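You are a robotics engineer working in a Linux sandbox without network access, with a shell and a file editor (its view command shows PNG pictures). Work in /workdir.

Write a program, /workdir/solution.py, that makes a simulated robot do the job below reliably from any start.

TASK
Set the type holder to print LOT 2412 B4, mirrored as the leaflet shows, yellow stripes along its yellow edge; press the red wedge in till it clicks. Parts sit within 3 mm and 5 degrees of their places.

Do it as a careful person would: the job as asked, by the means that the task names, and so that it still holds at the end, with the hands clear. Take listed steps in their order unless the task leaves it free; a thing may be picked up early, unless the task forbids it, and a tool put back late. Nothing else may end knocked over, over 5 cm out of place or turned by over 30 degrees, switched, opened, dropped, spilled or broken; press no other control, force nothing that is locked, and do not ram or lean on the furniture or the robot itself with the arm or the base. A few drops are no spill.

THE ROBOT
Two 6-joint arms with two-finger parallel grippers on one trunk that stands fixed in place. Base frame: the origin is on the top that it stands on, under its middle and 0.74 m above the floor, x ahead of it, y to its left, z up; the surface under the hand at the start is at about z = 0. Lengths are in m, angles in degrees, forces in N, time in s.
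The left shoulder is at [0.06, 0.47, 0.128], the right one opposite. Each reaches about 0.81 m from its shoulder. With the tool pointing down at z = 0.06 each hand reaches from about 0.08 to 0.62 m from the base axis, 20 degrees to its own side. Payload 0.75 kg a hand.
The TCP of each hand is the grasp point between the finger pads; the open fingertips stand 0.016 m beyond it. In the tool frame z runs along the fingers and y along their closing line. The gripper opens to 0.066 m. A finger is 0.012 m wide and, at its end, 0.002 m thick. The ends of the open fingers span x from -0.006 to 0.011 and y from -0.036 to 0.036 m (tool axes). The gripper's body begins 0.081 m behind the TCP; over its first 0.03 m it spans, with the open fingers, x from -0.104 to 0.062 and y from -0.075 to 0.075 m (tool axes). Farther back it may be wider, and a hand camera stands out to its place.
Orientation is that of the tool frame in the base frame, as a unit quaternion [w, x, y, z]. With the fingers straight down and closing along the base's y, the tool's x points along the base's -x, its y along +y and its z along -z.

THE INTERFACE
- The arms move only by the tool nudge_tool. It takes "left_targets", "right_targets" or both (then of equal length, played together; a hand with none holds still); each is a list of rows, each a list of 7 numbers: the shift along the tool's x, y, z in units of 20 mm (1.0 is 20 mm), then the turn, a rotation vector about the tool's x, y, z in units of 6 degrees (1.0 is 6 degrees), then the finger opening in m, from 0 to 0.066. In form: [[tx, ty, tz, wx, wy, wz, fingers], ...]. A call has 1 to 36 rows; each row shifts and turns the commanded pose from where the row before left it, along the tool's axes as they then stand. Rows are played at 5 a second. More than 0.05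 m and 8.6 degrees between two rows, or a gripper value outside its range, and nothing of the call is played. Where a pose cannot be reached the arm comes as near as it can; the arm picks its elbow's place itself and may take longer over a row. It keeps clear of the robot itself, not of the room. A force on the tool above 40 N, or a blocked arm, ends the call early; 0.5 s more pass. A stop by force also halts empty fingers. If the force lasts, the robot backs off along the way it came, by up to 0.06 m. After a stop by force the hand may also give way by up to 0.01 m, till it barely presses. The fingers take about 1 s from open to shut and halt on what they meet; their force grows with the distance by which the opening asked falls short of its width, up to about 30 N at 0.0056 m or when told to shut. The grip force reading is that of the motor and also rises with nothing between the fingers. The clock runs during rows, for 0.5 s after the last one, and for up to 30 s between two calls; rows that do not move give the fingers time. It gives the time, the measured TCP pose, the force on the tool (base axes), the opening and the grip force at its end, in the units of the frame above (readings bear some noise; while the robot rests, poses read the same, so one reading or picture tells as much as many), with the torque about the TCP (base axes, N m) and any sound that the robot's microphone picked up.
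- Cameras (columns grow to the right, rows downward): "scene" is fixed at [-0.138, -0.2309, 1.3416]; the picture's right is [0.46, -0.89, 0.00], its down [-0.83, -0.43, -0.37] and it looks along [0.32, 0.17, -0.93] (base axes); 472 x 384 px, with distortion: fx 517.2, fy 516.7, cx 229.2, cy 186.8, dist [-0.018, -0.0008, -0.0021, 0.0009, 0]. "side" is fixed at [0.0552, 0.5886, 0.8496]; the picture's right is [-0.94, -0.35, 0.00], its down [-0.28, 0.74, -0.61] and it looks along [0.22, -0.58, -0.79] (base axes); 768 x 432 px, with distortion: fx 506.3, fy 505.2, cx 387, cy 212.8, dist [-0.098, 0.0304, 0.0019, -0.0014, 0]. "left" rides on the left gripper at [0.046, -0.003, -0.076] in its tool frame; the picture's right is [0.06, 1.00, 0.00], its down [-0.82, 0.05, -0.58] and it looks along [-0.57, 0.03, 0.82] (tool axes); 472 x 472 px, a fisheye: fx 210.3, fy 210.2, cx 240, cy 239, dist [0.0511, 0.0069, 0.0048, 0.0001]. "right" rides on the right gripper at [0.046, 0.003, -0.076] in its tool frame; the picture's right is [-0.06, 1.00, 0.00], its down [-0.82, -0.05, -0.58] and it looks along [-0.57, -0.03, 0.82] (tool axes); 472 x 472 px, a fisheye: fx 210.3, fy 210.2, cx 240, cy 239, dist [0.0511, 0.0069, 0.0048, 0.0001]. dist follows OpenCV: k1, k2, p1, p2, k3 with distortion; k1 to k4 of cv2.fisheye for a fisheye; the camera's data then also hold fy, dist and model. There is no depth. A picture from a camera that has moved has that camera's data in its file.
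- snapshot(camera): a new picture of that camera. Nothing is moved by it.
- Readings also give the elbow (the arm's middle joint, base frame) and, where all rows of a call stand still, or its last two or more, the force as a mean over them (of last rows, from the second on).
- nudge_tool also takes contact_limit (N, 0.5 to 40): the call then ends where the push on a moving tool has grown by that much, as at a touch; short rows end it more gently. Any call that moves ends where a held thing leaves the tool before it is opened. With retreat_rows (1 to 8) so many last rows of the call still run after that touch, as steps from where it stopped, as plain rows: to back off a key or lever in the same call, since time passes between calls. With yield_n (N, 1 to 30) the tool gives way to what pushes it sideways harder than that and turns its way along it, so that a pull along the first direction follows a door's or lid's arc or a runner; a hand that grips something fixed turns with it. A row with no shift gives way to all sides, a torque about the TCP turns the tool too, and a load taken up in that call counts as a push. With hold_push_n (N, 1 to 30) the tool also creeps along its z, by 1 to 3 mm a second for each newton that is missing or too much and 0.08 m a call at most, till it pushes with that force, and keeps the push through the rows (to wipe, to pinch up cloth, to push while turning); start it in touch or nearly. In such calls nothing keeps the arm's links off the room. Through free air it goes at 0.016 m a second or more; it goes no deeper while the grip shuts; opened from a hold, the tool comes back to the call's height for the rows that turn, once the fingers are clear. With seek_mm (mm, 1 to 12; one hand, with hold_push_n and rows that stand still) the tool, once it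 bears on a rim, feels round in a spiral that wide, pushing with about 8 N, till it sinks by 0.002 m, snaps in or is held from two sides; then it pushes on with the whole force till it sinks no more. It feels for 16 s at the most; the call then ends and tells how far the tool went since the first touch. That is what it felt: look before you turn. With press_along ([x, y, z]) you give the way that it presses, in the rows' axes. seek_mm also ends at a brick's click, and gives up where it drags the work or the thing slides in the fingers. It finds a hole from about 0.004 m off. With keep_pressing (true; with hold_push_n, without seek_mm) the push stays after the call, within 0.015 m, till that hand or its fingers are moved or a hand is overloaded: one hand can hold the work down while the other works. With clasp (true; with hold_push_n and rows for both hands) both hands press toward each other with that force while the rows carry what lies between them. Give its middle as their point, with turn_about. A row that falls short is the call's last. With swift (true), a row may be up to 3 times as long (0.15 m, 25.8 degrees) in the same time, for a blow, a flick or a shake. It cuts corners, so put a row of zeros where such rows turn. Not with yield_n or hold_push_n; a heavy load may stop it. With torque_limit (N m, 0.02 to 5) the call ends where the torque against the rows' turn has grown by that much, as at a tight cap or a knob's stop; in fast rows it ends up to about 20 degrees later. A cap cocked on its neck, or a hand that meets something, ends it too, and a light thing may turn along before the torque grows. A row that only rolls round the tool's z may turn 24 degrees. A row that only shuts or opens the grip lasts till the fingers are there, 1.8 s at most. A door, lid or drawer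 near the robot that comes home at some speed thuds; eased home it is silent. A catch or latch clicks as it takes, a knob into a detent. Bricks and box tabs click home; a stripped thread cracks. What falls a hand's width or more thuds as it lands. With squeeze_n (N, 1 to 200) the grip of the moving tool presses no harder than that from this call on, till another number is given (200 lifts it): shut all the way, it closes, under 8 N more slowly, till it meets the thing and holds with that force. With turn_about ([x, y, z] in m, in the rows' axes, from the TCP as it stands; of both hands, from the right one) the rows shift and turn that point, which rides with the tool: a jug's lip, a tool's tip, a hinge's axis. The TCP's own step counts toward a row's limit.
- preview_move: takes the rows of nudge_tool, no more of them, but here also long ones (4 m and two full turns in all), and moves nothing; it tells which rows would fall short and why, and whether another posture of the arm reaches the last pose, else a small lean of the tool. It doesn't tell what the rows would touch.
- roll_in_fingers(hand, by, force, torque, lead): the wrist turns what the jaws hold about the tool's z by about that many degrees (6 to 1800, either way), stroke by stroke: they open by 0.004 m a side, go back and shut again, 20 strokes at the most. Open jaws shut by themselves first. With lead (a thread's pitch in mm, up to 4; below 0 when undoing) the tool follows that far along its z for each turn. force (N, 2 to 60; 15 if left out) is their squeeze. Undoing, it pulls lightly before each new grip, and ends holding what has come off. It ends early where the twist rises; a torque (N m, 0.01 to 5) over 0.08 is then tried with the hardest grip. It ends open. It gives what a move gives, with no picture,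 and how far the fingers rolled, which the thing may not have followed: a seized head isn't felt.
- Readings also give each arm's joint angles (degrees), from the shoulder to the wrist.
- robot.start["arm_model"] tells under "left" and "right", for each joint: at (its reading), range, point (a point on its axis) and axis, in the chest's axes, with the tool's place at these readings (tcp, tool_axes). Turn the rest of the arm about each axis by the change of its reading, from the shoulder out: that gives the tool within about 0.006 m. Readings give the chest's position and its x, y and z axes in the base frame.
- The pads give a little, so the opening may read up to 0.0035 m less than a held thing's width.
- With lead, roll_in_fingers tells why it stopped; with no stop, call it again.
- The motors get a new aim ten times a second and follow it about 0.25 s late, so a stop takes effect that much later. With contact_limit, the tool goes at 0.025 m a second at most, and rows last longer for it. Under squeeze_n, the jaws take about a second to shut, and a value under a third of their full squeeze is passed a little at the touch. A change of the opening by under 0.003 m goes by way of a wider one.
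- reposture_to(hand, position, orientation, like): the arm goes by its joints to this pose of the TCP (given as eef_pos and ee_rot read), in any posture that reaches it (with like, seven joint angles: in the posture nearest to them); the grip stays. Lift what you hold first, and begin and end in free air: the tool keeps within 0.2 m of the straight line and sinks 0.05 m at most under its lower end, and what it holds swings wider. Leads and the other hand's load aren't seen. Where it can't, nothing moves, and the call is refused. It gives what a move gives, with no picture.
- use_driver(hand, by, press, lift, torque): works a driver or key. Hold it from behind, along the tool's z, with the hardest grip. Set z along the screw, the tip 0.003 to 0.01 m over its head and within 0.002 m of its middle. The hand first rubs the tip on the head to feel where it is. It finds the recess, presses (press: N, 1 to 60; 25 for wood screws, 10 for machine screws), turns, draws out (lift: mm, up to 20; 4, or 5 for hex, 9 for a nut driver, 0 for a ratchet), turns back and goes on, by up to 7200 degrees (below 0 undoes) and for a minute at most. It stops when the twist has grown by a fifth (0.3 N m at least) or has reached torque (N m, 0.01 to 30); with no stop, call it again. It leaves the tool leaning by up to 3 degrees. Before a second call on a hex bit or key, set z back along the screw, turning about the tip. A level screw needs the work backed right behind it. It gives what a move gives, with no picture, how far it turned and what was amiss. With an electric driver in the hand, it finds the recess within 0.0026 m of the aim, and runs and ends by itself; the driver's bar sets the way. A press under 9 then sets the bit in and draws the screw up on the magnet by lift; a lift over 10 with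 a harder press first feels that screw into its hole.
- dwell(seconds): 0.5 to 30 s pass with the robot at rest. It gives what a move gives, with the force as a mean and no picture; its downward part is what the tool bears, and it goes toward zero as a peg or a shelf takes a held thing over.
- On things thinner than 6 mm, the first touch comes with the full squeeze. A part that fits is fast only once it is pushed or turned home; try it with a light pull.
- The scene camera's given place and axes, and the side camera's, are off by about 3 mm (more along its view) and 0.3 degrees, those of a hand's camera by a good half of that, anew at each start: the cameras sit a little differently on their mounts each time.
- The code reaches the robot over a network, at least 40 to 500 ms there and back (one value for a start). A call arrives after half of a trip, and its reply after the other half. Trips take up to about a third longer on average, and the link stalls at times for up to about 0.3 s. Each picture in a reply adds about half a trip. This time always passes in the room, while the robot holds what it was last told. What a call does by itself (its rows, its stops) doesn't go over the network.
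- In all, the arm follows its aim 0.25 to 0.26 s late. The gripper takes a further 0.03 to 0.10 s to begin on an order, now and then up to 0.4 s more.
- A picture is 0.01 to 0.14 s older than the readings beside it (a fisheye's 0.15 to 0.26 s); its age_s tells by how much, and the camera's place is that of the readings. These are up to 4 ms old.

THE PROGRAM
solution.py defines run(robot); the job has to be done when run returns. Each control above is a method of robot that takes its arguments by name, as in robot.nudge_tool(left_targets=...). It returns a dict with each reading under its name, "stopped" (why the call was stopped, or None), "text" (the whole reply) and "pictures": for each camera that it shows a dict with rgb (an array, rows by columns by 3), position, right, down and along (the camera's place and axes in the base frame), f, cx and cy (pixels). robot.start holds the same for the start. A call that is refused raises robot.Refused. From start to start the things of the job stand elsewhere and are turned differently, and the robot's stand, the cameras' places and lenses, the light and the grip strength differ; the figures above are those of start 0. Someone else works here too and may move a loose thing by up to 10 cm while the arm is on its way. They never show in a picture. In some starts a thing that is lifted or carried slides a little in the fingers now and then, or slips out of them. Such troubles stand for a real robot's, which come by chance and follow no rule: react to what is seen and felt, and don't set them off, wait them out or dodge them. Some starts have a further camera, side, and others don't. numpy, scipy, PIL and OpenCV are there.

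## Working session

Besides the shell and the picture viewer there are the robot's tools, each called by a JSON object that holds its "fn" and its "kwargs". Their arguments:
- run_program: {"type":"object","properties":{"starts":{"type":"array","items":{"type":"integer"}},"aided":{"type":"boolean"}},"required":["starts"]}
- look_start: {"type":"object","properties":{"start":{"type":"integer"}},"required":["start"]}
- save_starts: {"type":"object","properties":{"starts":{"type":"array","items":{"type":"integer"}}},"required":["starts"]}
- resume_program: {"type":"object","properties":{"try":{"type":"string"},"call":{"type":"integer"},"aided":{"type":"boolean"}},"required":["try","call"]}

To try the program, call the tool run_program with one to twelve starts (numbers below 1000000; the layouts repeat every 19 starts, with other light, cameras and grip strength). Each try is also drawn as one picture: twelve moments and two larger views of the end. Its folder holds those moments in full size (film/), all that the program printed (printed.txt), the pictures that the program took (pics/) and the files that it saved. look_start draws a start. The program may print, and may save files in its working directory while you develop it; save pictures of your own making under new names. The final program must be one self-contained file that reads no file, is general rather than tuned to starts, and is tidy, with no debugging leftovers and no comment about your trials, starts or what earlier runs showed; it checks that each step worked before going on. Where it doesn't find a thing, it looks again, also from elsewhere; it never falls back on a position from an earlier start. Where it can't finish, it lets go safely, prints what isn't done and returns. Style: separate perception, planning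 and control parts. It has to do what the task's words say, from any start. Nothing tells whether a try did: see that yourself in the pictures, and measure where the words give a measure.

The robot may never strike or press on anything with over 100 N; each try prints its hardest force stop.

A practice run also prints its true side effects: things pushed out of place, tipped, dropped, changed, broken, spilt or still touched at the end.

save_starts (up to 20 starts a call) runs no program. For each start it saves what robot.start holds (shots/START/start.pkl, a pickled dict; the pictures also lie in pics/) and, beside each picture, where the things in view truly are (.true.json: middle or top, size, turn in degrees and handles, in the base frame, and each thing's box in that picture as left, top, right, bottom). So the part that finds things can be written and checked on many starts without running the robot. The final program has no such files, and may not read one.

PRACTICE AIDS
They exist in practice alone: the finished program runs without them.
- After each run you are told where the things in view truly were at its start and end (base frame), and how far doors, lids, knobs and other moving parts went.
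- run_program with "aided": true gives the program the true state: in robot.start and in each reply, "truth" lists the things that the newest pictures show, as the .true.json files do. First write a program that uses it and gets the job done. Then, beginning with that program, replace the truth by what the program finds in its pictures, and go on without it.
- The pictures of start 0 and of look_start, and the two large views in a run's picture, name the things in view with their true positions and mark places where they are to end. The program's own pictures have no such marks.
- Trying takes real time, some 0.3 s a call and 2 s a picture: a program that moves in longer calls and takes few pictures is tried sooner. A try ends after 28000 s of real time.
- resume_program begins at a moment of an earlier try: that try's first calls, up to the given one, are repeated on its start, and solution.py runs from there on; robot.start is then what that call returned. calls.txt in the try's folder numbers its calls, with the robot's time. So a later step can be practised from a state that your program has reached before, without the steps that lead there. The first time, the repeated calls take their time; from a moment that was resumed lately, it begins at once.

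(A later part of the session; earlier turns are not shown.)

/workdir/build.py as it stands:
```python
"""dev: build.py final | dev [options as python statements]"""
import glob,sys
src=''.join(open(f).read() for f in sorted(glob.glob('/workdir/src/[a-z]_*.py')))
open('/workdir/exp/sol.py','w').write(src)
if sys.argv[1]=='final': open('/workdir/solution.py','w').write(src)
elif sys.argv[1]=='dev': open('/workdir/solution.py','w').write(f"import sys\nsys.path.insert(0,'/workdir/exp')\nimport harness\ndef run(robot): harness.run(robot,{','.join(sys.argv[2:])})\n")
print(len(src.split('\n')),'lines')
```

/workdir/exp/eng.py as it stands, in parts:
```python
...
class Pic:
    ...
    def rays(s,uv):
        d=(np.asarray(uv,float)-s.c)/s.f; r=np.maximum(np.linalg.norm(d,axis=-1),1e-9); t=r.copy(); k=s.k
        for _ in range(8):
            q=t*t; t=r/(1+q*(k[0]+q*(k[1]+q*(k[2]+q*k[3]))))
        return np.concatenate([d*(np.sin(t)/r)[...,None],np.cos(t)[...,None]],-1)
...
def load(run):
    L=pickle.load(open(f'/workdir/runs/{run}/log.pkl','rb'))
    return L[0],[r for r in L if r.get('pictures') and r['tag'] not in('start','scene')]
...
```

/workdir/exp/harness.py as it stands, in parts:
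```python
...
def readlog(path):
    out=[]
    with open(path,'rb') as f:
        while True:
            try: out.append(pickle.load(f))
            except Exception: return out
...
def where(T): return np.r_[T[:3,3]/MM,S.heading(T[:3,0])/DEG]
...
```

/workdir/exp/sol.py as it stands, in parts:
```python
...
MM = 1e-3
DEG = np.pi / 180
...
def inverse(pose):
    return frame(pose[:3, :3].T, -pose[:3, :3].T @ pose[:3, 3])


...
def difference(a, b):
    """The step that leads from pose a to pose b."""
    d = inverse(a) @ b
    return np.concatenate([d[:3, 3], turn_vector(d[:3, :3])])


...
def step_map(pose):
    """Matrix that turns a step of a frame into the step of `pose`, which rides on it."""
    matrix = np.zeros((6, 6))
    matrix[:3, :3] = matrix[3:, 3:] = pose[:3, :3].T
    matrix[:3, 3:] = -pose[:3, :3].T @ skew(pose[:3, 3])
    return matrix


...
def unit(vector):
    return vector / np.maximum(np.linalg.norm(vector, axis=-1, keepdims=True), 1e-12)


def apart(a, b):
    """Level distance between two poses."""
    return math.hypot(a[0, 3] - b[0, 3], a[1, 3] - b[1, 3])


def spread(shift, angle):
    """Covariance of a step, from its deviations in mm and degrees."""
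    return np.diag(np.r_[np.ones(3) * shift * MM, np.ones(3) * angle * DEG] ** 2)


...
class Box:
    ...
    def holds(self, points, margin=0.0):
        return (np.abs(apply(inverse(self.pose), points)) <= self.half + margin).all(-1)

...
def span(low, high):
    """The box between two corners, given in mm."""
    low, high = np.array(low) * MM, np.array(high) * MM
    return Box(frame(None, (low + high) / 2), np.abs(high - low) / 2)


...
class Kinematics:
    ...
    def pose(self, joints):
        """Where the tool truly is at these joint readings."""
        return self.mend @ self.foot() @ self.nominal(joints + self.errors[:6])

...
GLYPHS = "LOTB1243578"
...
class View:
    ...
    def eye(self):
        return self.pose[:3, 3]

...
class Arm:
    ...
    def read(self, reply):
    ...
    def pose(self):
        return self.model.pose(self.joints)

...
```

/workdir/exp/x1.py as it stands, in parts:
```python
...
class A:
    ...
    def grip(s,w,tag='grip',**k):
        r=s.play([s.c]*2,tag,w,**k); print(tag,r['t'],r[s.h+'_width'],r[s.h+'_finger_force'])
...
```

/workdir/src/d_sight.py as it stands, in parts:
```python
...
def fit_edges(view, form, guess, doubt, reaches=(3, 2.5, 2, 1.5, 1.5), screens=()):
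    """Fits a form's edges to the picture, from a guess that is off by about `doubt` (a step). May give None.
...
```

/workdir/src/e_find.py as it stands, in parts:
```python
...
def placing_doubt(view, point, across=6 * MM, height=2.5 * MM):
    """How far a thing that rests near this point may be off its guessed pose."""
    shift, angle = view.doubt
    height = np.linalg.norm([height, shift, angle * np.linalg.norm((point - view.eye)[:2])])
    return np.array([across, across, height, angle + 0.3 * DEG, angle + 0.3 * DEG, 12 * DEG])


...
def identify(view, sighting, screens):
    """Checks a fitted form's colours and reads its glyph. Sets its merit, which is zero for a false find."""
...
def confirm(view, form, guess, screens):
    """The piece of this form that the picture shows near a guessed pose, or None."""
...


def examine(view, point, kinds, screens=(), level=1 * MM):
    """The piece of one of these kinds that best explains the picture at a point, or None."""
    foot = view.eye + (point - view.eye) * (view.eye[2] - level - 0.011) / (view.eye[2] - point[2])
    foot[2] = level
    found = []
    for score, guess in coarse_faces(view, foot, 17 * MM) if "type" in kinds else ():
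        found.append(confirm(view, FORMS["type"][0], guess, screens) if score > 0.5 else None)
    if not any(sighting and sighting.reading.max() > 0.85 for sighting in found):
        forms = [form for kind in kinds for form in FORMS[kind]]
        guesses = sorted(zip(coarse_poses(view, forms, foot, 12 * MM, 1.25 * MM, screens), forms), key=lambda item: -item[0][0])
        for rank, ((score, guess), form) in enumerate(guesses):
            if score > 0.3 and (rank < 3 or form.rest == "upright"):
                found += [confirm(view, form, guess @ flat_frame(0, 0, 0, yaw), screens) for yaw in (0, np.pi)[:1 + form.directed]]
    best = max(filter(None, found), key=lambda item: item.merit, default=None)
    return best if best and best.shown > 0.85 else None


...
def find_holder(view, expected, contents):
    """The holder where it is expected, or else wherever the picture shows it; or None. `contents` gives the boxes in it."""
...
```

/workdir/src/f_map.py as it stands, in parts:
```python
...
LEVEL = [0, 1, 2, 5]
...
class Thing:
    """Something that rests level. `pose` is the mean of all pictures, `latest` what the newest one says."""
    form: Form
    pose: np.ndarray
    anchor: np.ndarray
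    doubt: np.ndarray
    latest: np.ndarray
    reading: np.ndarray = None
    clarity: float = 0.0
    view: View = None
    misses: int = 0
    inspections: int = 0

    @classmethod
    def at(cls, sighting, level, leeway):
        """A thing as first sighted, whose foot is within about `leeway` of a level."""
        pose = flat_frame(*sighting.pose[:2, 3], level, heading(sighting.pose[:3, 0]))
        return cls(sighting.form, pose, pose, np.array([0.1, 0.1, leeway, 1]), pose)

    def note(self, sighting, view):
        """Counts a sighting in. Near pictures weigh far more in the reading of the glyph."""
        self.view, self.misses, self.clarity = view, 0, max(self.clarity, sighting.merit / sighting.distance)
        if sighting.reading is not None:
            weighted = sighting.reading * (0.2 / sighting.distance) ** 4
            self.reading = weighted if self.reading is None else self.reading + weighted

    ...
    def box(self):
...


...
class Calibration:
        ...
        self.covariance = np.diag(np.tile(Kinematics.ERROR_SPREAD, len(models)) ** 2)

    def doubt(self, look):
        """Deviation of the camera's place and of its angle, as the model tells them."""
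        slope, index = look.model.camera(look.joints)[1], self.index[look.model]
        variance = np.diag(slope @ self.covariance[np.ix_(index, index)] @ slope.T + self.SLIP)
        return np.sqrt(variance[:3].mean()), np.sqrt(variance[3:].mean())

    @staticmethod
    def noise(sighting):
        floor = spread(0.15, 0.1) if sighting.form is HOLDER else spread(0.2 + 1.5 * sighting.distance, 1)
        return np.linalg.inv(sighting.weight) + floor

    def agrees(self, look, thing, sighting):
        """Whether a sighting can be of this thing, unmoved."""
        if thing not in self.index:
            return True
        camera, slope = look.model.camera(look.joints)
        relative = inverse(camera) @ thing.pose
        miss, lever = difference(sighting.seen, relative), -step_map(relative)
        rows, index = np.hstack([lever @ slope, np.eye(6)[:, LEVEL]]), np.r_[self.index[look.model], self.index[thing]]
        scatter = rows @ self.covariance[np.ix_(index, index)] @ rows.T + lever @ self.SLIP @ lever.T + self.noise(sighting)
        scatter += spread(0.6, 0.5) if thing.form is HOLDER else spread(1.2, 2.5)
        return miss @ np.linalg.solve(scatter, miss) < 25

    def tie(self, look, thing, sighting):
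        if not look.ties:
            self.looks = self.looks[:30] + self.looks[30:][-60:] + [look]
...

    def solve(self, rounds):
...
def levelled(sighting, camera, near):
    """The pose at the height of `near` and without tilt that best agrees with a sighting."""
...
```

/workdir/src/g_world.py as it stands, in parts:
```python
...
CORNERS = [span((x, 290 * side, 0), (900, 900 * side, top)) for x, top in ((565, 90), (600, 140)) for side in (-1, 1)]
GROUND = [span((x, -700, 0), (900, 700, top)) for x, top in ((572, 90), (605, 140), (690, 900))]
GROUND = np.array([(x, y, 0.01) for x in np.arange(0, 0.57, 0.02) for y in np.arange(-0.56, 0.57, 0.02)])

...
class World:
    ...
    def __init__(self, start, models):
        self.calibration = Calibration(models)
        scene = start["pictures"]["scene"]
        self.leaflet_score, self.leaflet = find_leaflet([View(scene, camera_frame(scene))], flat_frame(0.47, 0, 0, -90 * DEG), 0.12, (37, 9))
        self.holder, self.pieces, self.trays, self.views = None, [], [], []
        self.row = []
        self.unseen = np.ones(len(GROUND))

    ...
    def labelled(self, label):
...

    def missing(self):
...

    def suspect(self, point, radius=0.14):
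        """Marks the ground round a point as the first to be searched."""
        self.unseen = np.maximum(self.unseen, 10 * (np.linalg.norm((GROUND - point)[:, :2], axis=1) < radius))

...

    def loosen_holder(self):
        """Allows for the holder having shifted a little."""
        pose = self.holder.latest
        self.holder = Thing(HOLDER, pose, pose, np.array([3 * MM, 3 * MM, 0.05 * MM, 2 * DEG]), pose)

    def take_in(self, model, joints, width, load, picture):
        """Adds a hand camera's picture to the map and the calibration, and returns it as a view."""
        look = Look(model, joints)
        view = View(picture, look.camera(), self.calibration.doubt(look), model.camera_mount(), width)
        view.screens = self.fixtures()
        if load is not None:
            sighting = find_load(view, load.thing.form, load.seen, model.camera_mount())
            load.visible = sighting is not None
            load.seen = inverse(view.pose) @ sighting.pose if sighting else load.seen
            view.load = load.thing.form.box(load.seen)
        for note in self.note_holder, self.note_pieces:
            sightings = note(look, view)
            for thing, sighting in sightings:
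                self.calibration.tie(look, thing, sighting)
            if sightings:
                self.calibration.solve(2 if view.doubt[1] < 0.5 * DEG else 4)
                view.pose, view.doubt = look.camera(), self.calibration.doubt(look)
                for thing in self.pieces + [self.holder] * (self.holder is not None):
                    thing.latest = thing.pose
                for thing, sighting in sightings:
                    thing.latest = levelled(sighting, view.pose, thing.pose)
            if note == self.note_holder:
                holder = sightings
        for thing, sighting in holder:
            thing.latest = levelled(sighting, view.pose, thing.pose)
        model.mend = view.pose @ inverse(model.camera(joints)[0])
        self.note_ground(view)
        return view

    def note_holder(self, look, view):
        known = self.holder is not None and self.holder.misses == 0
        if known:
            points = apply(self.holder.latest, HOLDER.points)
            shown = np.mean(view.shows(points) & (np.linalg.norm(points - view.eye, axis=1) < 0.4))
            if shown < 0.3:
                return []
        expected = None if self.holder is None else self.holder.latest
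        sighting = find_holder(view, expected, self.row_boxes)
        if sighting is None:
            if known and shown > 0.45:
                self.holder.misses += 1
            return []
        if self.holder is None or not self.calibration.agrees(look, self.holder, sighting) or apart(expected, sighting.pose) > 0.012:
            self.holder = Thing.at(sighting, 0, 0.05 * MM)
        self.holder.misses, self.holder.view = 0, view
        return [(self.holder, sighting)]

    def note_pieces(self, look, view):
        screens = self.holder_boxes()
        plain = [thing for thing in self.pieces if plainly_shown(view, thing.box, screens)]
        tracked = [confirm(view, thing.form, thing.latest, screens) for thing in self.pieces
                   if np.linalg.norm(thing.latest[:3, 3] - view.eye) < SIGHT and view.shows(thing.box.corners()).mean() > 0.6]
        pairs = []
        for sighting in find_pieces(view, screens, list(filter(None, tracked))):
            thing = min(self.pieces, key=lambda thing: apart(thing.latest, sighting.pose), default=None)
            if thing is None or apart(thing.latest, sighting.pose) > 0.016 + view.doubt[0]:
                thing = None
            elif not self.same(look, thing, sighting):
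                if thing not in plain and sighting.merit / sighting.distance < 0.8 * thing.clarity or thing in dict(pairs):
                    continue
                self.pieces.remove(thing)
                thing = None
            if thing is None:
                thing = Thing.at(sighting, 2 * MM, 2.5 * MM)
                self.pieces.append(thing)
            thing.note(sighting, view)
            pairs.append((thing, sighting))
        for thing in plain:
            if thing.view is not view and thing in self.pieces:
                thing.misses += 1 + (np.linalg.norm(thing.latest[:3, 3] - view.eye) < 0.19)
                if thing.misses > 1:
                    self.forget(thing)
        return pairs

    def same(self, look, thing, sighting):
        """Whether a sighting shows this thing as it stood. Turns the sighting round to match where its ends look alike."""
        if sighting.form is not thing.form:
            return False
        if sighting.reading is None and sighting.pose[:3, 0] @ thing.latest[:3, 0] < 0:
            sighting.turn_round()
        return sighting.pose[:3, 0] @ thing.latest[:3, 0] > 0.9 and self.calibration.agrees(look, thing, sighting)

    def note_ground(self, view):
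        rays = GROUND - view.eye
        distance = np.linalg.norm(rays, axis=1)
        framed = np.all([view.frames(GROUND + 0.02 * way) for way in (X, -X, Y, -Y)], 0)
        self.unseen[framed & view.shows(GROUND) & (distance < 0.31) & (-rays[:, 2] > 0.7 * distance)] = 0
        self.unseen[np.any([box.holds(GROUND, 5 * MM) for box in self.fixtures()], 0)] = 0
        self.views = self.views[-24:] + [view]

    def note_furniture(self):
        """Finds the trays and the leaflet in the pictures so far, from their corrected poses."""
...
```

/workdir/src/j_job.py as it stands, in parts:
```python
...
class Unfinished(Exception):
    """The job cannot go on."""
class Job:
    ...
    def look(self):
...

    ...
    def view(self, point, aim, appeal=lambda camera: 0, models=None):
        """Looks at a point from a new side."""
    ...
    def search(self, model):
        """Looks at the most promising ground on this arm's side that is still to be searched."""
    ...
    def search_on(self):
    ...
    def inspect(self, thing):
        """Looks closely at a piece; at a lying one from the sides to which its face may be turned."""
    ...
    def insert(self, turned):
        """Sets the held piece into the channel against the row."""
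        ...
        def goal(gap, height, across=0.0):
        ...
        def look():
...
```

```bash
cd /workdir && cat src/j_job.py; cat exp/harness.py
```

```text
# ---------------------------------------------------------------- control: the job

class Setback(Exception):
    """A step did not work. The job goes on from what can be seen."""


class Unfinished(Exception):
    """The job cannot go on."""


class Job:
    SETBACKS = 30

    def __init__(self, robot):
        self.robot = robot
        arms = [Arm(robot, hand) for hand in ("left", "right")]
        self.arms = {arm.model: arm for arm in arms}
        self.world = World(robot.start, list(self.arms))
        self.planner = Planner(self.world, list(self.arms))
        self.active, self.load, self.locked = None, None, False
        for arm in arms:
            self.world.take_in(arm.model, arm.joints, arm.width, None, robot.start["pictures"][arm.hand])

    # moving and looking

    def look(self):
        arm = self.active
        picture = self.robot.snapshot(camera=arm.hand)["pictures"][arm.hand]
        return self.world.take_in(arm.model, arm.joints, arm.width, self.load, picture)

    @property
    def seat(self):
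        """Pose of the held piece in the tool frame."""
        return self.active.model.camera_mount() @ self.load.seen

    def tool_boxes(self):
        return hand_boxes(self.active.width) + ([self.load.thing.form.box(self.seat)] if self.load else [])

    def follow(self, route, free=True):
        arm = self.active
        played = arm.follow(route, free)
        if self.load and arm.width < 5 * MM:
            self.load = None
            self.world.suspect(arm.pose[:3, 3])
            raise Setback("the piece has left the fingers")
        if not played or free and np.linalg.norm(difference(arm.model.pose(route[-1][0]), arm.pose)[:3]) > 0.025:
            self.planner.failures.append((arm.model, route[-1][0]))
            raise Setback(f"the {arm.hand} arm did not get there ({arm.reply['stopped']})")

    def glide(self, pose, stride=5 * MM, free=True):
        """A short move of the tool."""
        joints = self.active.model.joints_for(pose)
        if joints is None or np.abs(joints - self.active.joints).max() > 40 * DEG:
            self.planner.failures.append((self.active.model, self.active.joints))
            raise Setback("a pose is out of reach")
        self.follow([(joints, stride)], free)

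    def rise(self):
        """Takes the tool straight up to where it can travel, drawing it in a little if that is out of reach."""
        arm = self.active
        pose = raised(arm.pose)
        if pose[2, 3] > arm.pose[2, 3] + 8 * MM:
            inward = unit((arm.model.shoulder - pose[:3, 3]) * (1, 1, 0))
            poses = [moved(pose, inward * shift) for shift in (0, 0.005, 0.015, 0.04)]
            self.glide(next((pose for pose in poses if arm.model.joints_for(pose) is not None), pose), 12 * MM)

    def travel(self, model, joints):
        """Takes an arm through free air to these joint angles, after parking the other one."""
        for other in self.arms if self.active is None or self.active.model is not model else ():
            if other is not model and np.abs(self.arms[other].joints - self.planner.parking(other)).max() > 15 * DEG:
                self.active = self.arms[other]
                self.travel(other, self.planner.parking(other))
        self.active = arm = self.arms[model]
        self.rise()
        route = None if joints is None else self.planner.route(model, arm.joints, joints, self.tool_boxes())
        if route is None:
            self.planner.failures += [(model, joints)] * (joints is not None)
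            raise Setback("no free way there")
        arm.settle()
        self.follow([(stop, 0.03 if self.load else 0.04) for stop in route])

    def approach(self, model, pose, height):
        """Brings the tool to a height over a pose, from above."""
        self.travel(model, model.joints_for(raised(pose)))
        self.glide(moved(pose, Z * height), 8 * MM)

    def view(self, point, aim, appeal=lambda camera: 0, models=None):
        """Looks at a point from a new side."""
        if self.load:
            choice = self.planner.viewpoint([self.active.model], point, aim, appeal, self.tool_boxes())
        else:
            choice = self.planner.viewpoint(models or list(self.arms), point, aim, appeal)
        if choice is None:
            return None
        self.travel(*choice)
        return self.look()

    # finding things

    def search(self, model):
        """Looks at the most promising ground on this arm's side that is still to be searched."""
        joints, point = self.planner.search_view(model, self.world.unseen * (GROUND[:, 1] * model.shoulder[1] > -0.02))
        if joints is not None:
            self.travel(model, joints)
            self.look()
        self.world.unseen[np.linalg.norm(GROUND - point, axis=1) < 0.03] = 0

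    def survey(self):
        """Calibrates each arm on the holder and searches its side of the table."""
        world = self.world
        for model in self.arms:
            for aim in (0.03, 0, 0.15), (0.06, 0.05, 0.12):
                if world.holder is not None:
                    self.view(world.holder.latest[:3, 3], np.array(aim), models=[model])
            while (world.unseen * (GROUND[:, 1] * model.shoulder[1] > 0) > 0).sum() > 25 and world.missing():
                self.search(model)
        world.note_furniture()

    def search_on(self):
        world = self.world
        if not world.unseen.any():
            world.unseen[:] = 1
        side = GROUND[np.argmax(world.unseen), 1] + 1e-6
        self.search(next(model for model in self.arms if model.shoulder[1] * side > 0))

    def find_holder(self):
        for attempt in range(14):
            holder = self.world.holder
            if holder is not None and holder.misses == 0:
                return
            if holder is not None and attempt < 3:
                self.view(holder.latest[:3, 3], np.array([0.046, 0, 0.19]))
            elif not self.load:
                self.search_on()
        raise (Setback if self.load else Unfinished)("the holder is not to be found")

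    def inspect(self, thing):
        """Looks closely at a piece; at a lying one from the sides to which its face may be turned."""
        thing.inspections += 1
        point = thing.box.pose[:3, 3]
        if thing.form.rest in ("side", "end"):
            side = thing.latest[:3, 0] * (-1) ** thing.inspections
            self.view(point, np.array([-0.05, 0, 0.075]), lambda camera: 6 * unit(camera[:3, 3] - point) @ side)
        else:
            self.view(point, np.array([0.02, 0, 0.08]))

    def find_piece(self, label):
        """The pieces that bear this label, or else a type that must be turned over to be read."""
        world = self.world
        for _ in range(60):
            found = world.labelled(label)
            if found:
                return found
            unread = [thing for thing in world.pieces if thing.label is None and label in GLYPHS]
            unsure = [thing for thing in world.pieces if thing.reading is not None and label in GLYPHS and thing.clarity < 6
                      and thing.reading[GLYPHS.index(label)] > 0.8 * thing.reading.max()]
            doubtful = [thing for thing in unread if thing.inspections < 4] + [thing for thing in unsure if not thing.inspections]
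            if doubtful and (world.unseen.max() <= 1 or doubtful[0] in unread):
                self.inspect(doubtful[0])
            elif unread and world.unseen.max() <= 1:
                return unread[:1]
            else:
                self.search_on()
        raise Unfinished(f"no '{label}' is to be found")

    # handling a piece

    def pick(self, transfer):
        """Grips a piece and lifts it. Returns False if a close look calls for a new plan."""
        world, thing, grip, model = self.world, transfer.thing, transfer.grip, transfer.model
        label, arm = thing.label, self.arms[model]

        def as_planned():
            view = self.look()
            if thing.view is not view and thing in world.pieces and view.shows(thing.box.corners()).mean() > 0.5:
                thing.misses += 1
            return thing in world.pieces and thing.label == label and \
                self.planner.stance(model, thing.latest @ grip.tool, grip.opening, self.planner.obstacles(thing)) < np.inf

        arm.opening = grip.opening
        self.approach(model, thing.latest @ grip.tool, 0.024)
        if not as_planned():
            return False
        if thing.misses:
            world.forget(thing)
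            return False
        for heights in (14, 6, 0), (6, 0), (6, 0):
            for height in heights:
                self.glide(moved(thing.latest @ grip.tool, Z * height * MM))
            if not as_planned():
                return False
            miss = np.abs(difference(thing.latest @ grip.tool, arm.pose))
            if (miss < np.r_[np.array([1.8, 2.5, 1.8]) * MM, np.array([3, 5, 5]) * DEG]).all():
                break
        else:
            self.planner.failures.append((model, arm.joints))
            raise Setback("the fingers do not get round the piece")
        seat = inverse(arm.pose) @ thing.latest
        arm.set_fingers(0)
        world.pieces.remove(thing)
        if abs(arm.width + 1 * MM - grip.width) > 2.5 * MM:
            world.suspect(thing.latest[:3, 3])
            arm.set_fingers(grip.opening)
            raise Setback("the grip does not have the piece's width")
        self.load = Load(thing, inverse(model.camera_mount()) @ frame(grip.tool[:3, :3].T, seat[:3, 3] * (1, 0, 1)))
        self.rise()
        return True

    def release(self):
        arm = self.active
        arm.set_fingers(min(arm.width + 10 * MM, 0.066))
        self.load = None
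        self.rise()

    def look_at_load(self):
        view = self.look()
        if not self.load.visible:
            raise Setback("the piece does not show in the fingers")
        return view

    def put_down(self, goal):
        """Sets the held piece down on the table."""
        model, thing = self.active.model, self.load.thing
        self.travel(model, model.joints_for(raised(goal @ inverse(self.seat))))
        self.look_at_load()
        room = Box(frame(None, thing.form.box(goal).pose[:3, 3]), np.array([0.019, 0.019, 0.002]))
        obstacles = self.planner.obstacles()
        if gaps([room], obstacles[1:]).min() < 0 or self.planner.stance(model, goal @ inverse(self.seat), self.active.width + 8 * MM, obstacles) == np.inf:
            raise Setback("the place for the piece is not free")
        for height in 15, 5, -1.2:
            self.glide(moved(goal @ inverse(self.seat), Z * height * MM), 8 * MM if height > 5 else 4 * MM, height > 0)
        self.release()
        self.world.suspect(goal[:3, 3], 0.04)
        self.look()

    def insert(self, turned):
        """Sets the held piece into the channel against the row."""
        world, arm = self.world, self.active
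        wedge = self.load.thing.form.kind == "wedge"

        def goal(gap, height, across=0.0):
            return moved(self.planner.slot_pose(turned, gap, height), world.holder.latest[:3, 1] * across) @ inverse(self.seat)

        def place():
            return apply(inverse(world.holder.latest), (arm.pose @ self.seat)[:3, 3])

        def look():
            before = world.holder.latest
            view = self.look_at_load()
            if world.holder.view is not view:
                world.holder.misses += 1
            world.read_row(view)
            return world.holder.misses == 0 and np.abs(difference(before, world.holder.latest) / np.repeat([6 * MM, 6 * DEG], 3)).max() < 1

        for attempt in range(5):
            self.find_holder()
            if self.planner.stance(arm.model, goal(SIDE_GAP, FLOOR), arm.width + 8 * MM, self.planner.obstacles(holder=False)) == np.inf:
                break
            self.travel(arm.model, arm.model.joints_for(raised(goal(SIDE_GAP, FLOOR))))
            world.loosen_holder()
            if not look():
                continue
            for height in 20, 11, 4:
                self.glide(goal(SIDE_GAP, RIM + height * MM))
            if wedge:
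                self.glide(goal(0, RIM + 4 * MM), 1.5 * MM, False)
                world.loosen_holder()
            if not look():
                continue
            gap = 0.3 * MM if wedge else SIDE_GAP
            self.glide(goal(gap, RIM + 1.5 * MM), 1.5 * MM, not wedge)
            self.glide(goal(gap, RIM - 4 * MM), 2 * MM, False)
            if place()[2] > RIM - 2.3 * MM:
                world.loosen_holder()
                start = place()[1] if look() else None
                for across in [] if start is None else -np.sign(place()[1]) * np.array([1.2, 2.4, 3.6, 4.8, 0, -1.6, -3.2, -4.8]) * MM:
                    self.glide(goal(gap, RIM - 4 * MM, across), 1 * MM, False)
                    if place()[2] < RIM - 2.3 * MM:
                        break
                else:
                    self.rise()
                    continue
            self.glide(goal(gap, FLOOR + 0.8 * MM, place()[1]), 2.5 * MM, False)
            if wedge:
                self.press_home()
            else:
                self.glide(goal(-0.3 * MM, FLOOR + 0.8 * MM, place()[1]), 1.5 * MM, False)
            world.loosen_holder()
            if look() and place()[2] < FLOOR + 3.5 * MM and abs(place()[1]) < 2 * MM:
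                world.row.append(min(place()[0], SLOTS[len(world.row)]))
                self.release()
                return self.check_newest()
            self.rise()
        raise Setback("the piece does not go into the holder")

    def press_home(self):
        """Presses the held wedge down, harder and harder, till it clicks."""
        arm = self.active
        for force in 8, 12, 16, 20:
            if not arm.clicks:
                arm.bear(0.8 * (arm.force * (0.5, 0.5, 1) - Z * force))
        self.locked = arm.clicks > 0
        for _ in range(2):
            if arm.force[2] > 6:
                arm.bear(0.8 * (arm.force * (0.5, 0.5, 1) - Z * 2))

    def check_newest(self):
        """Makes sure that the piece just set stands in its slot."""
        world, index = self.world, len(self.world.row) - 1
        world.loosen_holder()
        view = self.look()
        for _ in range(2):
            verdict = world.read_row(view)[index] if view is not None and world.holder.view is view else None
            if verdict:
                return
            self.find_holder()
            view = self.view(apply(world.holder.latest, [world.row[index], 0, 0.03]), np.array([0.035, 0, 0.07]))
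        raise Unfinished(f"'{ROW[index]}' does not stand right in the holder")

    def advance(self):
        """Brings the next piece of the row one step nearer to its slot."""
        self.find_holder()
        label = ROW[len(self.world.row)]
        things = self.find_piece(label)
        transfer = cheapest(filter(None, (self.planner.next_transfer(thing) for thing in things)))
        if transfer is None:
            for thing in things:
                self.world.forget(thing)
            raise Setback(f"no way to move '{label}'")
        if self.pick(transfer):
            self.insert(transfer.goal) if transfer.slotted else self.put_down(transfer.goal)

    def free_hand(self):
        """Lifts the hand, and puts down what it still holds."""
        if self.active is None:
            return
        self.rise()
        if self.load:
            arm, thing = self.active, self.load.thing
            grip = Grip(inverse(self.seat), arm.width, arm.width + 10 * MM, 0)
            transfer = self.planner.set_down(thing, [(0, arm.model, grip)], arm.pose[:3, 3], lambda spot: 0)
            if transfer is None:
                raise Unfinished("there is no place to put the held piece")
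            self.put_down(transfer.goal)

    def work(self):
        surveyed = False
        for _ in range(self.SETBACKS):
            try:
                self.free_hand()
                if not surveyed:
                    self.survey()
                    surveyed = True
                for _ in range(80):
                    if len(self.world.row) == len(ROW):
                        return
                    self.advance()
            except Setback as setback:
                print("Trying again:", setback)
        raise Unfinished("too many steps have failed")

    def retire(self):
        """Lets go of whatever is held and takes both hands away."""
        for _ in range(3):
            try:
                self.free_hand()
                for model in sorted(self.arms, key=lambda model: self.arms[model] is not self.active):
                    self.travel(model, self.planner.parking(model))
                return
            except (Setback, Unfinished) as trouble:
                print("While withdrawing:", trouble)


def run(robot):
    job = Job(robot)
    try:
        job.work()
    except (Unfinished, robot.Refused) as reason:
        print("Stopped:", reason)
    job.retire()
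    left = [f"'{label}' is not set" for label in ROW[len(job.world.row):]] + ["the wedge has not clicked"] * (not job.locked)
    print("Not done: " + ", ".join(left) if left else "Done: the row is set and the wedge has clicked.")
import pickle,time,sys,traceback,shutil,os,copy
import numpy as np
import sol as S
from sol import MM,DEG
np.set_printoptions(precision=1,suppress=True,linewidth=220)
NAMES={'letter l':'L','letter o':'O','letter t':'T','letter b':'B','figure one':'1','figure two':'2','figure four':'4','figure three':'3','figure five':'5','figure seven':'7','figure eight':'8','brass':'space','lock':'wedge'}
def label(t):
    for k,v in NAMES.items():
        if t['name'].startswith(k+' '): return v
def tpose(t):
    T=S.flat_frame(*t['centre'][:2],t['foot_top_z'][0],t['yaw']*DEG)
    return T@S.frame(None,(0,-0.037,0)) if 'holder' in t['name'] else T
def readlog(path):
    out=[]
    with open(path,'rb') as f:
        while True:
            try: out.append(pickle.load(f))
            except Exception: return out
class Stop(BaseException): pass
class Logger:
    def __init__(s,robot,start=None,n=0,write=True):
        s.robot=robot; s.start=start or robot.start; s.Refused=robot.Refused; s.n=n; s.t=0; s.truth=[]; s.f=open('log.pkl','wb') if write else None; s.put('start',{},s.start); s.t0=time.time(); s.pics=0
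    def put(s,*e):
        if s.f: pickle.dump(e,s.f); s.f.flush()
    def call(s,name,kw):
        r=getattr(s.robot,name)(**kw); s.n+=1; s.put(name,kw,r); s.t=r.get('t',s.t)
        if name=='snapshot': s.truth=r.get('truth',[]); s.pics+=1; s.picture=r['pictures'][kw['camera']]
        else:
            extra=[l for l in r['text'].split('\n') if l and not l.startswith(('t:','left','right','chest'))]
            if extra or r['stopped']: say('TEXT',r['stopped'],extra)
        return r
    def nudge_tool(s,**kw): return s.call('nudge_tool',kw)
    def snapshot(s,**kw): return s.call('snapshot',kw)
    def preview_move(s,**kw): return s.call('preview_move',kw)
    def dwell(s,**kw): return s.call('dwell',kw)
class Replay:
    class Refused(Exception): pass
    def __init__(s,log): s.log=log; s.start=log[0][2]; s.i=0
    def __getattr__(s,name):
        def f(**kw):
            s.i+=1
            if s.i>=len(s.log): raise Stop('log ends')
            if s.log[s.i][0]!=name or list(kw)!=list(s.log[s.i][1]): raise Stop(f'diverged at {s.i}')
            return s.log[s.i][2]
        return f
R=None; JOB=None; HOOK=None; OPT={}
OUT=sys.stdout
def say(*a): print(f'[{R.n} {R.t:.0f}s]',*a,flush=True,file=OUT)
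def echo(*a):
    say('PRINT',*a)
    if OUT is not sys.stdout: print(f'[{R.n}]',*a)
S.print=echo
def name(t): return f"{t.label}{'' if t.form.rest=='upright' else ':'+t.form.rest}"
def where(T): return np.r_[T[:3,3]/MM,S.heading(T[:3,0])/DEG]
FORMS=[f for k in S.FORMS.values() for f in k]+[S.HOLDER]
class P(pickle.Pickler):
    def persistent_id(s,o):
        if isinstance(o,S.Form): return FORMS.index(o)
        if isinstance(o,Logger): return 'robot'
        if isinstance(o,np.ndarray) and o.size>100000: return 'big'
class U(pickle.Unpickler):
    def persistent_load(s,i): return R if i=='robot' else None if i=='big' else FORMS[i]
def wrap(cls,method,before=None,after=None):
    if not hasattr(cls,method): return
    old=getattr(cls,method)
    def new(self,*a,**k):
        if before: before(self,*a,**k)
        r=old(self,*a,**k)
        if after: after(self,r,*a,**k)
        return r
    setattr(cls,method,new)
def listing(w): return ' '.join(f'{name(t)}({t.latest[0,3]/MM:.0f},{t.latest[1,3]/MM:.0f},{t.latest[2,3]/MM:.0f})' for t in w.pieces)
def looked(job,view,*a,**k):
    w=job.world; arm=job.active; seen=[t for t in w.pieces if t.view is view]; H=w.holder
    msg=f"look#{R.pics} {sys._getframe(2).f_code.co_name} {arm.hand[0]} {arm.pose[:3,3]/MM} d={view.doubt[0]/MM:.1f}/{view.doubt[1]/DEG:.2f} "+','.join(name(t) for t in seen)
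    if H is not None and H.view is view: msg+=f' H{where(H.latest)}'
    elif H is not None and H.misses: msg+=' H-missed'
    if job.load:
        P_=arm.pose@job.seat; msg+=f' load vis={job.load.visible} seat{job.seat[:3,3]/MM} pitch {np.arctan2(job.seat[0,2],-job.seat[2,2])/DEG:.1f}'
        if H is not None and H.view is view: msg+=f' inH{where(S.inverse(H.latest)@P_)}'
        th=[t for t in R.truth if 'holder' in t['name']]; tp=[t for t in R.truth if label(t)==job.load.thing.label and np.linalg.norm(np.array(t['centre'])-P_[:3,3])<.04]
        if th and tp and H is not None and H.view is view:
            t=min(tp,key=lambda t:np.linalg.norm(np.array(t['centre'])-P_[:3,3]-.011*S.Z)); msg+=f" TRUE{where(S.inverse(tpose(th[0]))@tpose(t)).round()} tilt {t['tilt']}"
    say(msg)
    if HOOK: HOOK(job,view)
def advancing(job):
    if R.f:
        S.Job=OLD
        with open(f'ck{R.n}.pkl','wb') as f: P(f).dump(job)
    say('== advance',len(job.world.row),np.array(job.world.row)/MM-S.SLOTS[:len(job.world.row)]/MM,f'real {time.time()-R.t0:.0f}s cpu {time.process_time():.0f}s')
    if len(job.world.row)>=OPT.get('upto',99): raise Stop('upto')
def picking(job,t):
    z=t.grip.tool[:3,2]; say(f"pick {name(t.thing)} {where(t.thing.latest)} {job.arms[t.model].hand} lean {np.arccos(-z[2])/DEG:.0f} open {t.grip.opening/MM:.0f} cost {t.cost:.1f}",'-> slot' if t.slotted else f'-> {where(t.goal)} tilt {np.arccos(t.goal[2,2])/DEG:.0f}')
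def glided(job,r,pose,*a,**k):
    if OPT.get('glides',True):
        arm=job.active; say('   glide',sys._getframe(2).f_code.co_name,f'z={pose[2,3]/MM:.1f} err(tool)',S.difference(pose,arm.pose)/np.repeat([MM,DEG],3),'F',arm.force,f'w {arm.width/MM:.1f}')
wrap(S.Job,'look',None,looked); wrap(S.Job,'advance',advancing); wrap(S.Job,'pick',picking); wrap(S.Job,'glide',None,glided)
wrap(S.Job,'survey',None,lambda job,r:say('surveyed',listing(job.world),'missing',job.world.missing(),'trays',[np.r_[where(t.pose)[[0,1,3]],2*t.half[:2]/MM] for t in job.world.trays],'leaflet',where(job.world.leaflet),job.world.leaflet_score,[m.errors/np.r_[[DEG]*6,[MM]*3,[DEG]*3,[MM]*3,[DEG]*3] for m in job.arms]))
wrap(S.World,'forget',lambda w,t:say('forget',name(t),where(t.latest)))
wrap(S.World,'read_row',None,lambda w,r,v:say('   row',''.join('?' if x is None else '+' if x else 'X' for x in r),(np.array(w.row)-S.SLOTS[:len(w.row)])/MM) if r else None)
wrap(S.Arm,'set_fingers',None,lambda a,r,*k:say(f'   fingers {k[0]/MM:.0f} -> {a.width/MM:.1f}'))
wrap(S.Arm,'bear',None,lambda a,r,*k:say('   bear',k[0],'F',a.force,a.pose[:3,3]/MM))
OLD=S.Job
def run(robot,resume=None,write=True,patch=None,**opt):
    global R,JOB,OUT
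    if write: OUT=open('trace.txt','w')
    OPT.update(opt)
    if write: shutil.copy(S.__file__,'sol.py')
    if patch: exec(open(patch).read(),globals())
    if resume:
        R=Logger(robot,n=resume[1],write=write); JOB=U(open(f'/workdir/runs/{resume[0]}/ck{resume[1]}.pkl','rb')).load(); S.Job=lambda r:JOB
    else:
        R=Logger(robot,write=write)
        def make(r):
            global JOB
            JOB=OLD(r); return JOB
        S.Job=make
    try: S.run(R)
    except Stop as e: echo('STOP',e)
    except Exception: traceback.print_exc(file=sys.stdout)
    echo(f'end real {time.time()-R.t0:.0f}s cpu {time.process_time():.0f}s pics {R.pics}')
```

```bash
cd /workdir; cat exp/dev.py; cat exp/sv.py; ls runs
```

```text
import pickle,json,glob,time,os,sys
for f in sorted(glob.glob('/workdir/src/[a-j]_*.py')): exec(compile(open(f).read(),f,'exec'))
np.set_printoptions(precision=2,suppress=True,linewidth=200)
NAMES={'letter l':'L','letter o':'O','letter t':'T','letter b':'B','figure one':'1','figure two':'2','figure four':'4','figure three':'3','figure five':'5','figure seven':'7','figure eight':'8','brass':'space','lock':'wedge'}
def label(t):
    for k,v in NAMES.items():
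        if t['name'].startswith(k+' '): return v
def tpose(t):
    T=flat_frame(*t['centre'][:2],t['foot_top_z'][0],t['yaw']*DEG)
    return T@frame(None,(0,-0.037,0)) if 'holder' in t['name'] else T
def quatpose(r,h):
    w,x,y,z=r[h+'_ee_rot']; return frame(Rotation.from_quat([x,y,z,w]).as_matrix(),r[h+'_eef_pos'])
def data005():
    if not os.path.exists('/workdir/exp/d005.pkl'):
        import subprocess; subprocess.run(['python3','-c','''
import sys; sys.path.insert(0,'/workdir/exp')
from errmodel import *
st,V,obj,D=prep('005_start0'); pickle.dump((st,[dict(pic=p.p,T=p.T,M=p.M,w=p.w,truth=p.r['truth'],hand=p.h,q=p.q,good=p.n>=3 and p.rms<.5) for p in V]),open('/workdir/exp/d005.pkl','wb'))'''],cwd='/workdir')
    return pickle.load(open('/workdir/exp/d005.pkl','rb'))
def alltruth(i):
    out=[]
    for f in glob.glob(f'/workdir/shots/{i}/pics/*.true.json'):
        for t in json.load(open(f))['things']:
            if not any(t['name']==o['name'] and t['centre']==o['centre'] for o in out): out.append(t)
    return out
def draw(view,pic,sightings,k=2,crop=(0,330)):
    im=cv2.resize(pic['rgb'][crop[0]:crop[1],:,::-1],None,fx=k,fy=k,interpolation=cv2.INTER_CUBIC)
    for s in sightings:
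        i,_=s.form.edges_from(apply(inverse(s.pose),view.eye)); P=apply(s.pose,s.form.points[i]); ok=view.shows(P); uv=(view.pixels(P)[ok]-(0,crop[0])+.5)*k-.5
        for u in uv: cv2.circle(im,tuple((u*8).astype(int)),6,(255,0,255),-1,cv2.LINE_AA,3)
        if len(uv): cv2.putText(im,f"{GLYPHS[s.reading.argmax()] if s.reading is not None else s.form.kind[:2]}{'' if s.form.rest=='upright' else s.form.rest} {s.merit:.2f}",tuple((uv.max(0)).astype(int)),0,.45,(255,0,0),1)
    return im
def sheet(tiles,n,path='/workdir/v/a.png'):
    tiles=list(tiles)
    while len(tiles)%n: tiles.append(tiles[0]*0)
    cv2.imwrite(path,np.vstack([np.hstack(tiles[i:i+n]) for i in range(0,len(tiles),n)]))
# contact sheet of a run's pictures: sv.py RUN look numbers...
import sys; sys.path.insert(0,'/workdir/exp')
from harness import readlog
import cv2,numpy as np
L=readlog(f'/workdir/runs/{sys.argv[1]}/log.pkl'); P=[(k['camera'],r) for n,k,r in L if n=='snapshot']; T=[]
for i in map(int,sys.argv[2:]):
    h,r=P[i-1]; im=cv2.resize(r['pictures'][h]['rgb'][:300,:,::-1],None,fx=1.4,fy=1.4,interpolation=cv2.INTER_CUBIC); cv2.putText(im,f'{i}{h[0]}',(3,20),0,.7,(0,255,0),2); T.append(im)
while len(T)%2: T.append(T[0]*0)
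cv2.imwrite('/workdir/v/a.png',np.vstack([np.hstack(T[i:i+2]) for i in range(0,len(T),2)]))
002_start5
003_start0
004_start0
005_start0
006_start0
007_start0
008_start0
009_start10
009_start13
009_start3
009_start5
```

```bash
cd /workdir && cat > /tmp/ed.py <<'EOF'
def sub(path, old, new, count=1):
    path='/workdir/src/'+path; s=open(path).read()
    assert s.count(old)>=1, (path, old[:60], 'missing')
    assert s.count(old)==count, (path, old[:60], s.count(old))
    open(path,'w').write(s.replace(old,new))
def between(path, first, last, new):
    """replace from `first` up to (not including) `last`"""
    path='/workdir/src/'+path; s=open(path).read()
    assert s.count(first)==1,(path,first,s.count(first))
    i=s.index(first); j=len(s) if last is None else s.index(last,i+len(first))
    open(path,'w').write(s[:i]+new+s[j:])
EOF
cp /tmp/ed.py exp/ed.py
cat > /tmp/e1.py <<'EOF'
import sys; sys.path.insert(0,'/workdir/exp')
from ed import *
sub('e_find.py','''    return best if best and best.shown > 0.85 else None
''','''    return best if best and best.shown > 0.85 and best.merit > 0.6 else None
''')
sub('e_find.py','''def examine(view''','''def track(view, form, pose, screens):
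    """A known piece where it is expected, or None. Clear edges will do where glare or the fingers spoil the rest."""
    sighting = fit_edges(view, form, pose, placing_doubt(view, pose[:3, 3]), screens=screens)
    if sighting is None:
        return None
    identify(view, sighting, screens)
    if not sighting.merit and sighting.distance < 0.17 and sighting.support > 0.6 and sighting.weakest > 0.25:
        sighting.merit = sighting.support
    return sighting if sighting.merit else None


def examine(view''')
sub('f_map.py','''    reading: np.ndarray = None
    clarity''','''    reading: np.ndarray = None
    faced: bool = False
    clarity''')
sub('f_map.py','''        if sighting.reading is not None:
            weighted''','''        self.faced |= sighting.faced
        if sighting.reading is not None:
            weighted''')
between('f_map.py','    def doubt(self, look):','    @staticmethod','''    def doubt(self, look):
        """Deviation of the camera's height and of its tilt, as the model tells them."""
        camera, slope = look.model.camera(look.joints)
        slope, index = np.kron(np.eye(2), camera[:3, :3]) @ slope, self.index[look.model]
        variance = np.diag(slope @ self.covariance[np.ix_(index, index)] @ slope.T + self.SLIP)
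        return np.sqrt(variance[2]), np.sqrt(variance[3:5].mean())

''')
between('f_map.py','        if thing not in self.index:\n            return True','        scatter += spread(0.6','''        camera, slope = look.model.camera(look.joints)
        relative = inverse(camera) @ thing.pose
        miss, lever = difference(sighting.seen, relative), -step_map(relative)
        rows, index, scatter = lever @ slope, self.index[look.model], lever @ self.SLIP @ lever.T + self.noise(sighting)
        if thing in self.index:
            rows, index = np.hstack([rows, np.eye(6)[:, LEVEL]]), np.r_[index, self.index[thing]]
        else:
            scatter[LEVEL, LEVEL] += thing.doubt ** 2
        scatter += rows @ self.covariance[np.ix_(index, index)] @ rows.T
''')
sub('g_world.py','''GROUND = [span((x, -700, 0), (900, 700, top)) for x, top in ((572, 90), (605, 140), (690, 900))]
''','')
sub('g_world.py','''        self.row = []
''','''        self.row, self.traces = [], {}
''')
between('g_world.py','    def suspect(self, point','    def loosen_holder','''    def suspect(self, point):
        """Marks the ground round a point as the first to be searched, the nearer the sooner."""
        distance = np.linalg.norm((GROUND - point)[:, :2], axis=1)
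        self.unseen = np.where(distance < 0.14, 10 + 100 * (distance < 0.04), np.minimum(self.unseen, 1))

    def forget(self, thing):
        self.pieces.remove(thing)
        self.traces[thing.label] = thing.latest[:3, 3]

''')
between('g_world.py','        for note in self.note_holder, self.note_pieces:','        model.mend =','''        pairs = []
        for note in self.note_holder, self.note_pieces:
            pairs += note(look, view)
            if len(pairs) > len(look.ties):
                self.adjust(look, view, pairs)
''')
sub('g_world.py','''    def note_holder(self, look, view):
''','''    def adjust(self, look, view, pairs):
        """Corrects the view's pose and the things' places by the sightings paired with them."""
        for thing, sighting in pairs[len(look.ties):]:
            self.calibration.tie(look, thing, sighting)
        self.calibration.solve(2 if view.doubt[1] < 0.5 * DEG else 4)
        view.pose, view.doubt = look.camera(), self.calibration.doubt(look)
        for thing in filter(None, self.pieces + [self.holder]):
            thing.latest = thing.pose
        for thing, sighting in pairs:
            thing.latest = levelled(sighting, view.pose, thing.pose)

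    def note_holder(self, look, view):
''')
sub('g_world.py',''' or apart(expected, sighting.pose) > 0.012:''',':')
sub('g_world.py','tracked = [confirm(view,','tracked = [track(view,')
between('g_world.py','            elif not self.same(look, thing, sighting):','            if thing is None:\n                thing = Thing.at','''            elif thing in dict(pairs):
                continue
            elif not self.same(look, thing, sighting):
                telling = thing in plain or sighting.faced > thing.faced and sighting.form is thing.form
                if not telling and sighting.merit / sighting.distance < 0.8 * thing.clarity:
                    continue
                self.pieces.remove(thing)
                thing = None
''')
sub('g_world.py','if sighting.reading is None and sighting.pose[:3, 0] @','if not sighting.form.directed and not sighting.faced and sighting.pose[:3, 0] @')
sub('g_world.py','(-rays[:, 2] > 0.7 * distance)] = 0','(-rays[:, 2] > 0.78 * distance)] = 0')
between('j_job.py','    def survey(self):','    def search_on','''    def calibrate(self, model):
        """Shows the holder to an arm's camera from several sides, once it has been found."""
        if self.world.holder is not None and model not in self.calibrated:
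            for aim in (0.03, 0, 0.15), (0.06, 0.05, 0.12), (0.02, -0.04, 0.1):
                self.view(self.world.holder.latest[:3, 3], np.array(aim), models=[model])
            self.calibrated.append(model)

    def survey(self):
        """Calibrates the arms and searches the table till all things are found."""
        world = self.world
        for model in self.arms:
            self.calibrate(model)
            for _ in range(14):
                if world.unseen[GROUND[:, 1] * model.shoulder[1] > 0].sum() > 25 and (world.missing() or world.holder is None):
                    self.search(model)
                    self.calibrate(model)
        self.find_holder()
        for model in self.arms:
            self.calibrate(model)
        world.note_furniture()

''')
sub('j_job.py','self.active, self.load, self.locked = None, None, False','self.active, self.load, self.locked, self.calibrated = None, None, False, []')
between('j_job.py','    def inspect(self, thing):','    # handling a piece','''    def inspect(self, thing):
        """Looks closely at a piece; at a lying one from the sides to which its face may be turned."""
        point = thing.box.pose[:3, 3]
        self.inspected.append(point)
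        if thing.form.rest in ("side", "end"):
            self.view(point, np.array([-0.05, 0, 0.075]), lambda camera: 6 * abs(unit(camera[:3, 3] - point) @ thing.latest[:3, 0]))
        else:
            self.view(point, np.array([0.02, 0, 0.08]))

    def inspections(self, thing):
        return sum(bool(thing.box.holds(point, 0.01)) for point in self.inspected)

    def find_piece(self, label):
        """The pieces that bear this label, or else a type that must be turned over to be read."""
        world = self.world
        for _ in range(60):
            if world.labelled(label):
                world.unseen[world.unseen > 1] = 0
                return world.labelled(label)
            unread = sorted(world.labelled(None), key=lambda thing: -thing.clarity) if label in GLYPHS else []
            unsure = [thing for thing in world.pieces if thing.reading is not None and label in GLYPHS and not self.inspections(thing)
                      and thing.reading[GLYPHS.index(label)] > 0.8 * thing.reading.max()]
            if unread and self.inspections(unread[0]) < (1 if unread[0].faced or unread[0].form.rest == "down" else 4):
                self.inspect(unread[0])
            elif unread:
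                return unread[:1]
            elif label in world.traces or None in world.traces:
                world.suspect(world.traces.pop(label if label in world.traces else None))
            elif unsure and world.unseen.max() <= 1:
                self.inspect(unsure[0])
            else:
                self.search_on()
        raise Unfinished(f"no '{label}' is to be found")

''')
sub('j_job.py','''None, None, False, []
''','''None, None, False, []
        self.inspected = []
''')
sub('f_map.py','''    inspections: int = 0
''','')
sub('j_job.py','''            self.load = None
            self.world.suspect(arm.pose[:3, 3])
''','''            self.world.traces[self.load.thing.label] = arm.pose[:3, 3]
            self.load = None
''')
sub('j_job.py','''        world.pieces.remove(thing)
        if abs(arm.width + 1 * MM - grip.width) > 2.5 * MM:
            world.suspect(thing.latest[:3, 3])
''','''        world.forget(thing)
        if abs(arm.width + 1 * MM - grip.width) > 2.5 * MM:
''')
sub('j_job.py','''        self.world.suspect(goal[:3, 3], 0.04)
''','''        self.world.traces[thing.label] = goal[:3, 3]
''')
EOF
python3 /tmp/e1.py && python3 build.py dev && cat exp/dry.py && python3 exp/dry.py 2>&1 | tail -20
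```

```text
1999 lines
# dry run of the start-up on saved starts (no motion)
import sys; sys.path.insert(0,'/workdir/exp')
import harness as Hn,pickle,time
S=Hn.S
for i in map(int,sys.argv[1:]):
    class R: start=pickle.load(open(f'/workdir/shots/{i}/start.pkl','rb'))
    t=time.time(); job=S.Job(R); w=job.world; print(i,round(time.time()-t,1),w.holder and Hn.where(w.holder.latest),Hn.listing(w),[round(v.doubt[1]/S.DEG,2) for v in w.views])
    for m in job.arms:
        t=time.time(); c=job.planner.viewpoint([m],w.holder.latest[:3,3],S.np.array((0.03,0,0.15))); q,p=job.planner.search_view(m,w.unseen*(S.GROUND[:,1]*m.shoulder[1]>-.02)); print('  ',c and c[1]/S.DEG,p,q if q is None else q/S.DEG,round(time.time()-t,1))
```

```bash
cd /workdir && python3 - <<'EOF'
import sys; sys.path.insert(0,'exp')
from harness import readlog
import pickle
for run in '006_start0','008_start0':
    try: L=readlog(f'runs/{run}/log.pkl')
    except Exception as e: print(e); continue
    print(run,len(L),type(L[0]),len(L[0]))
    if len(L)==1: L=L[0]
    w=None
    for i,e in enumerate(L):
        n,k,r=e[:3]
        if n=='snapshot': print(i,k,w,end=' | ')
        elif isinstance(r,dict): w=(r.get('left_width'),r.get('right_width'))
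    print()
EOF
```

```text
006_start0 1 <class 'list'> 113Traceback (most recent call last):
  File "<stdin>", line 11, in <module>
KeyError: slice(None, 3, None)
```

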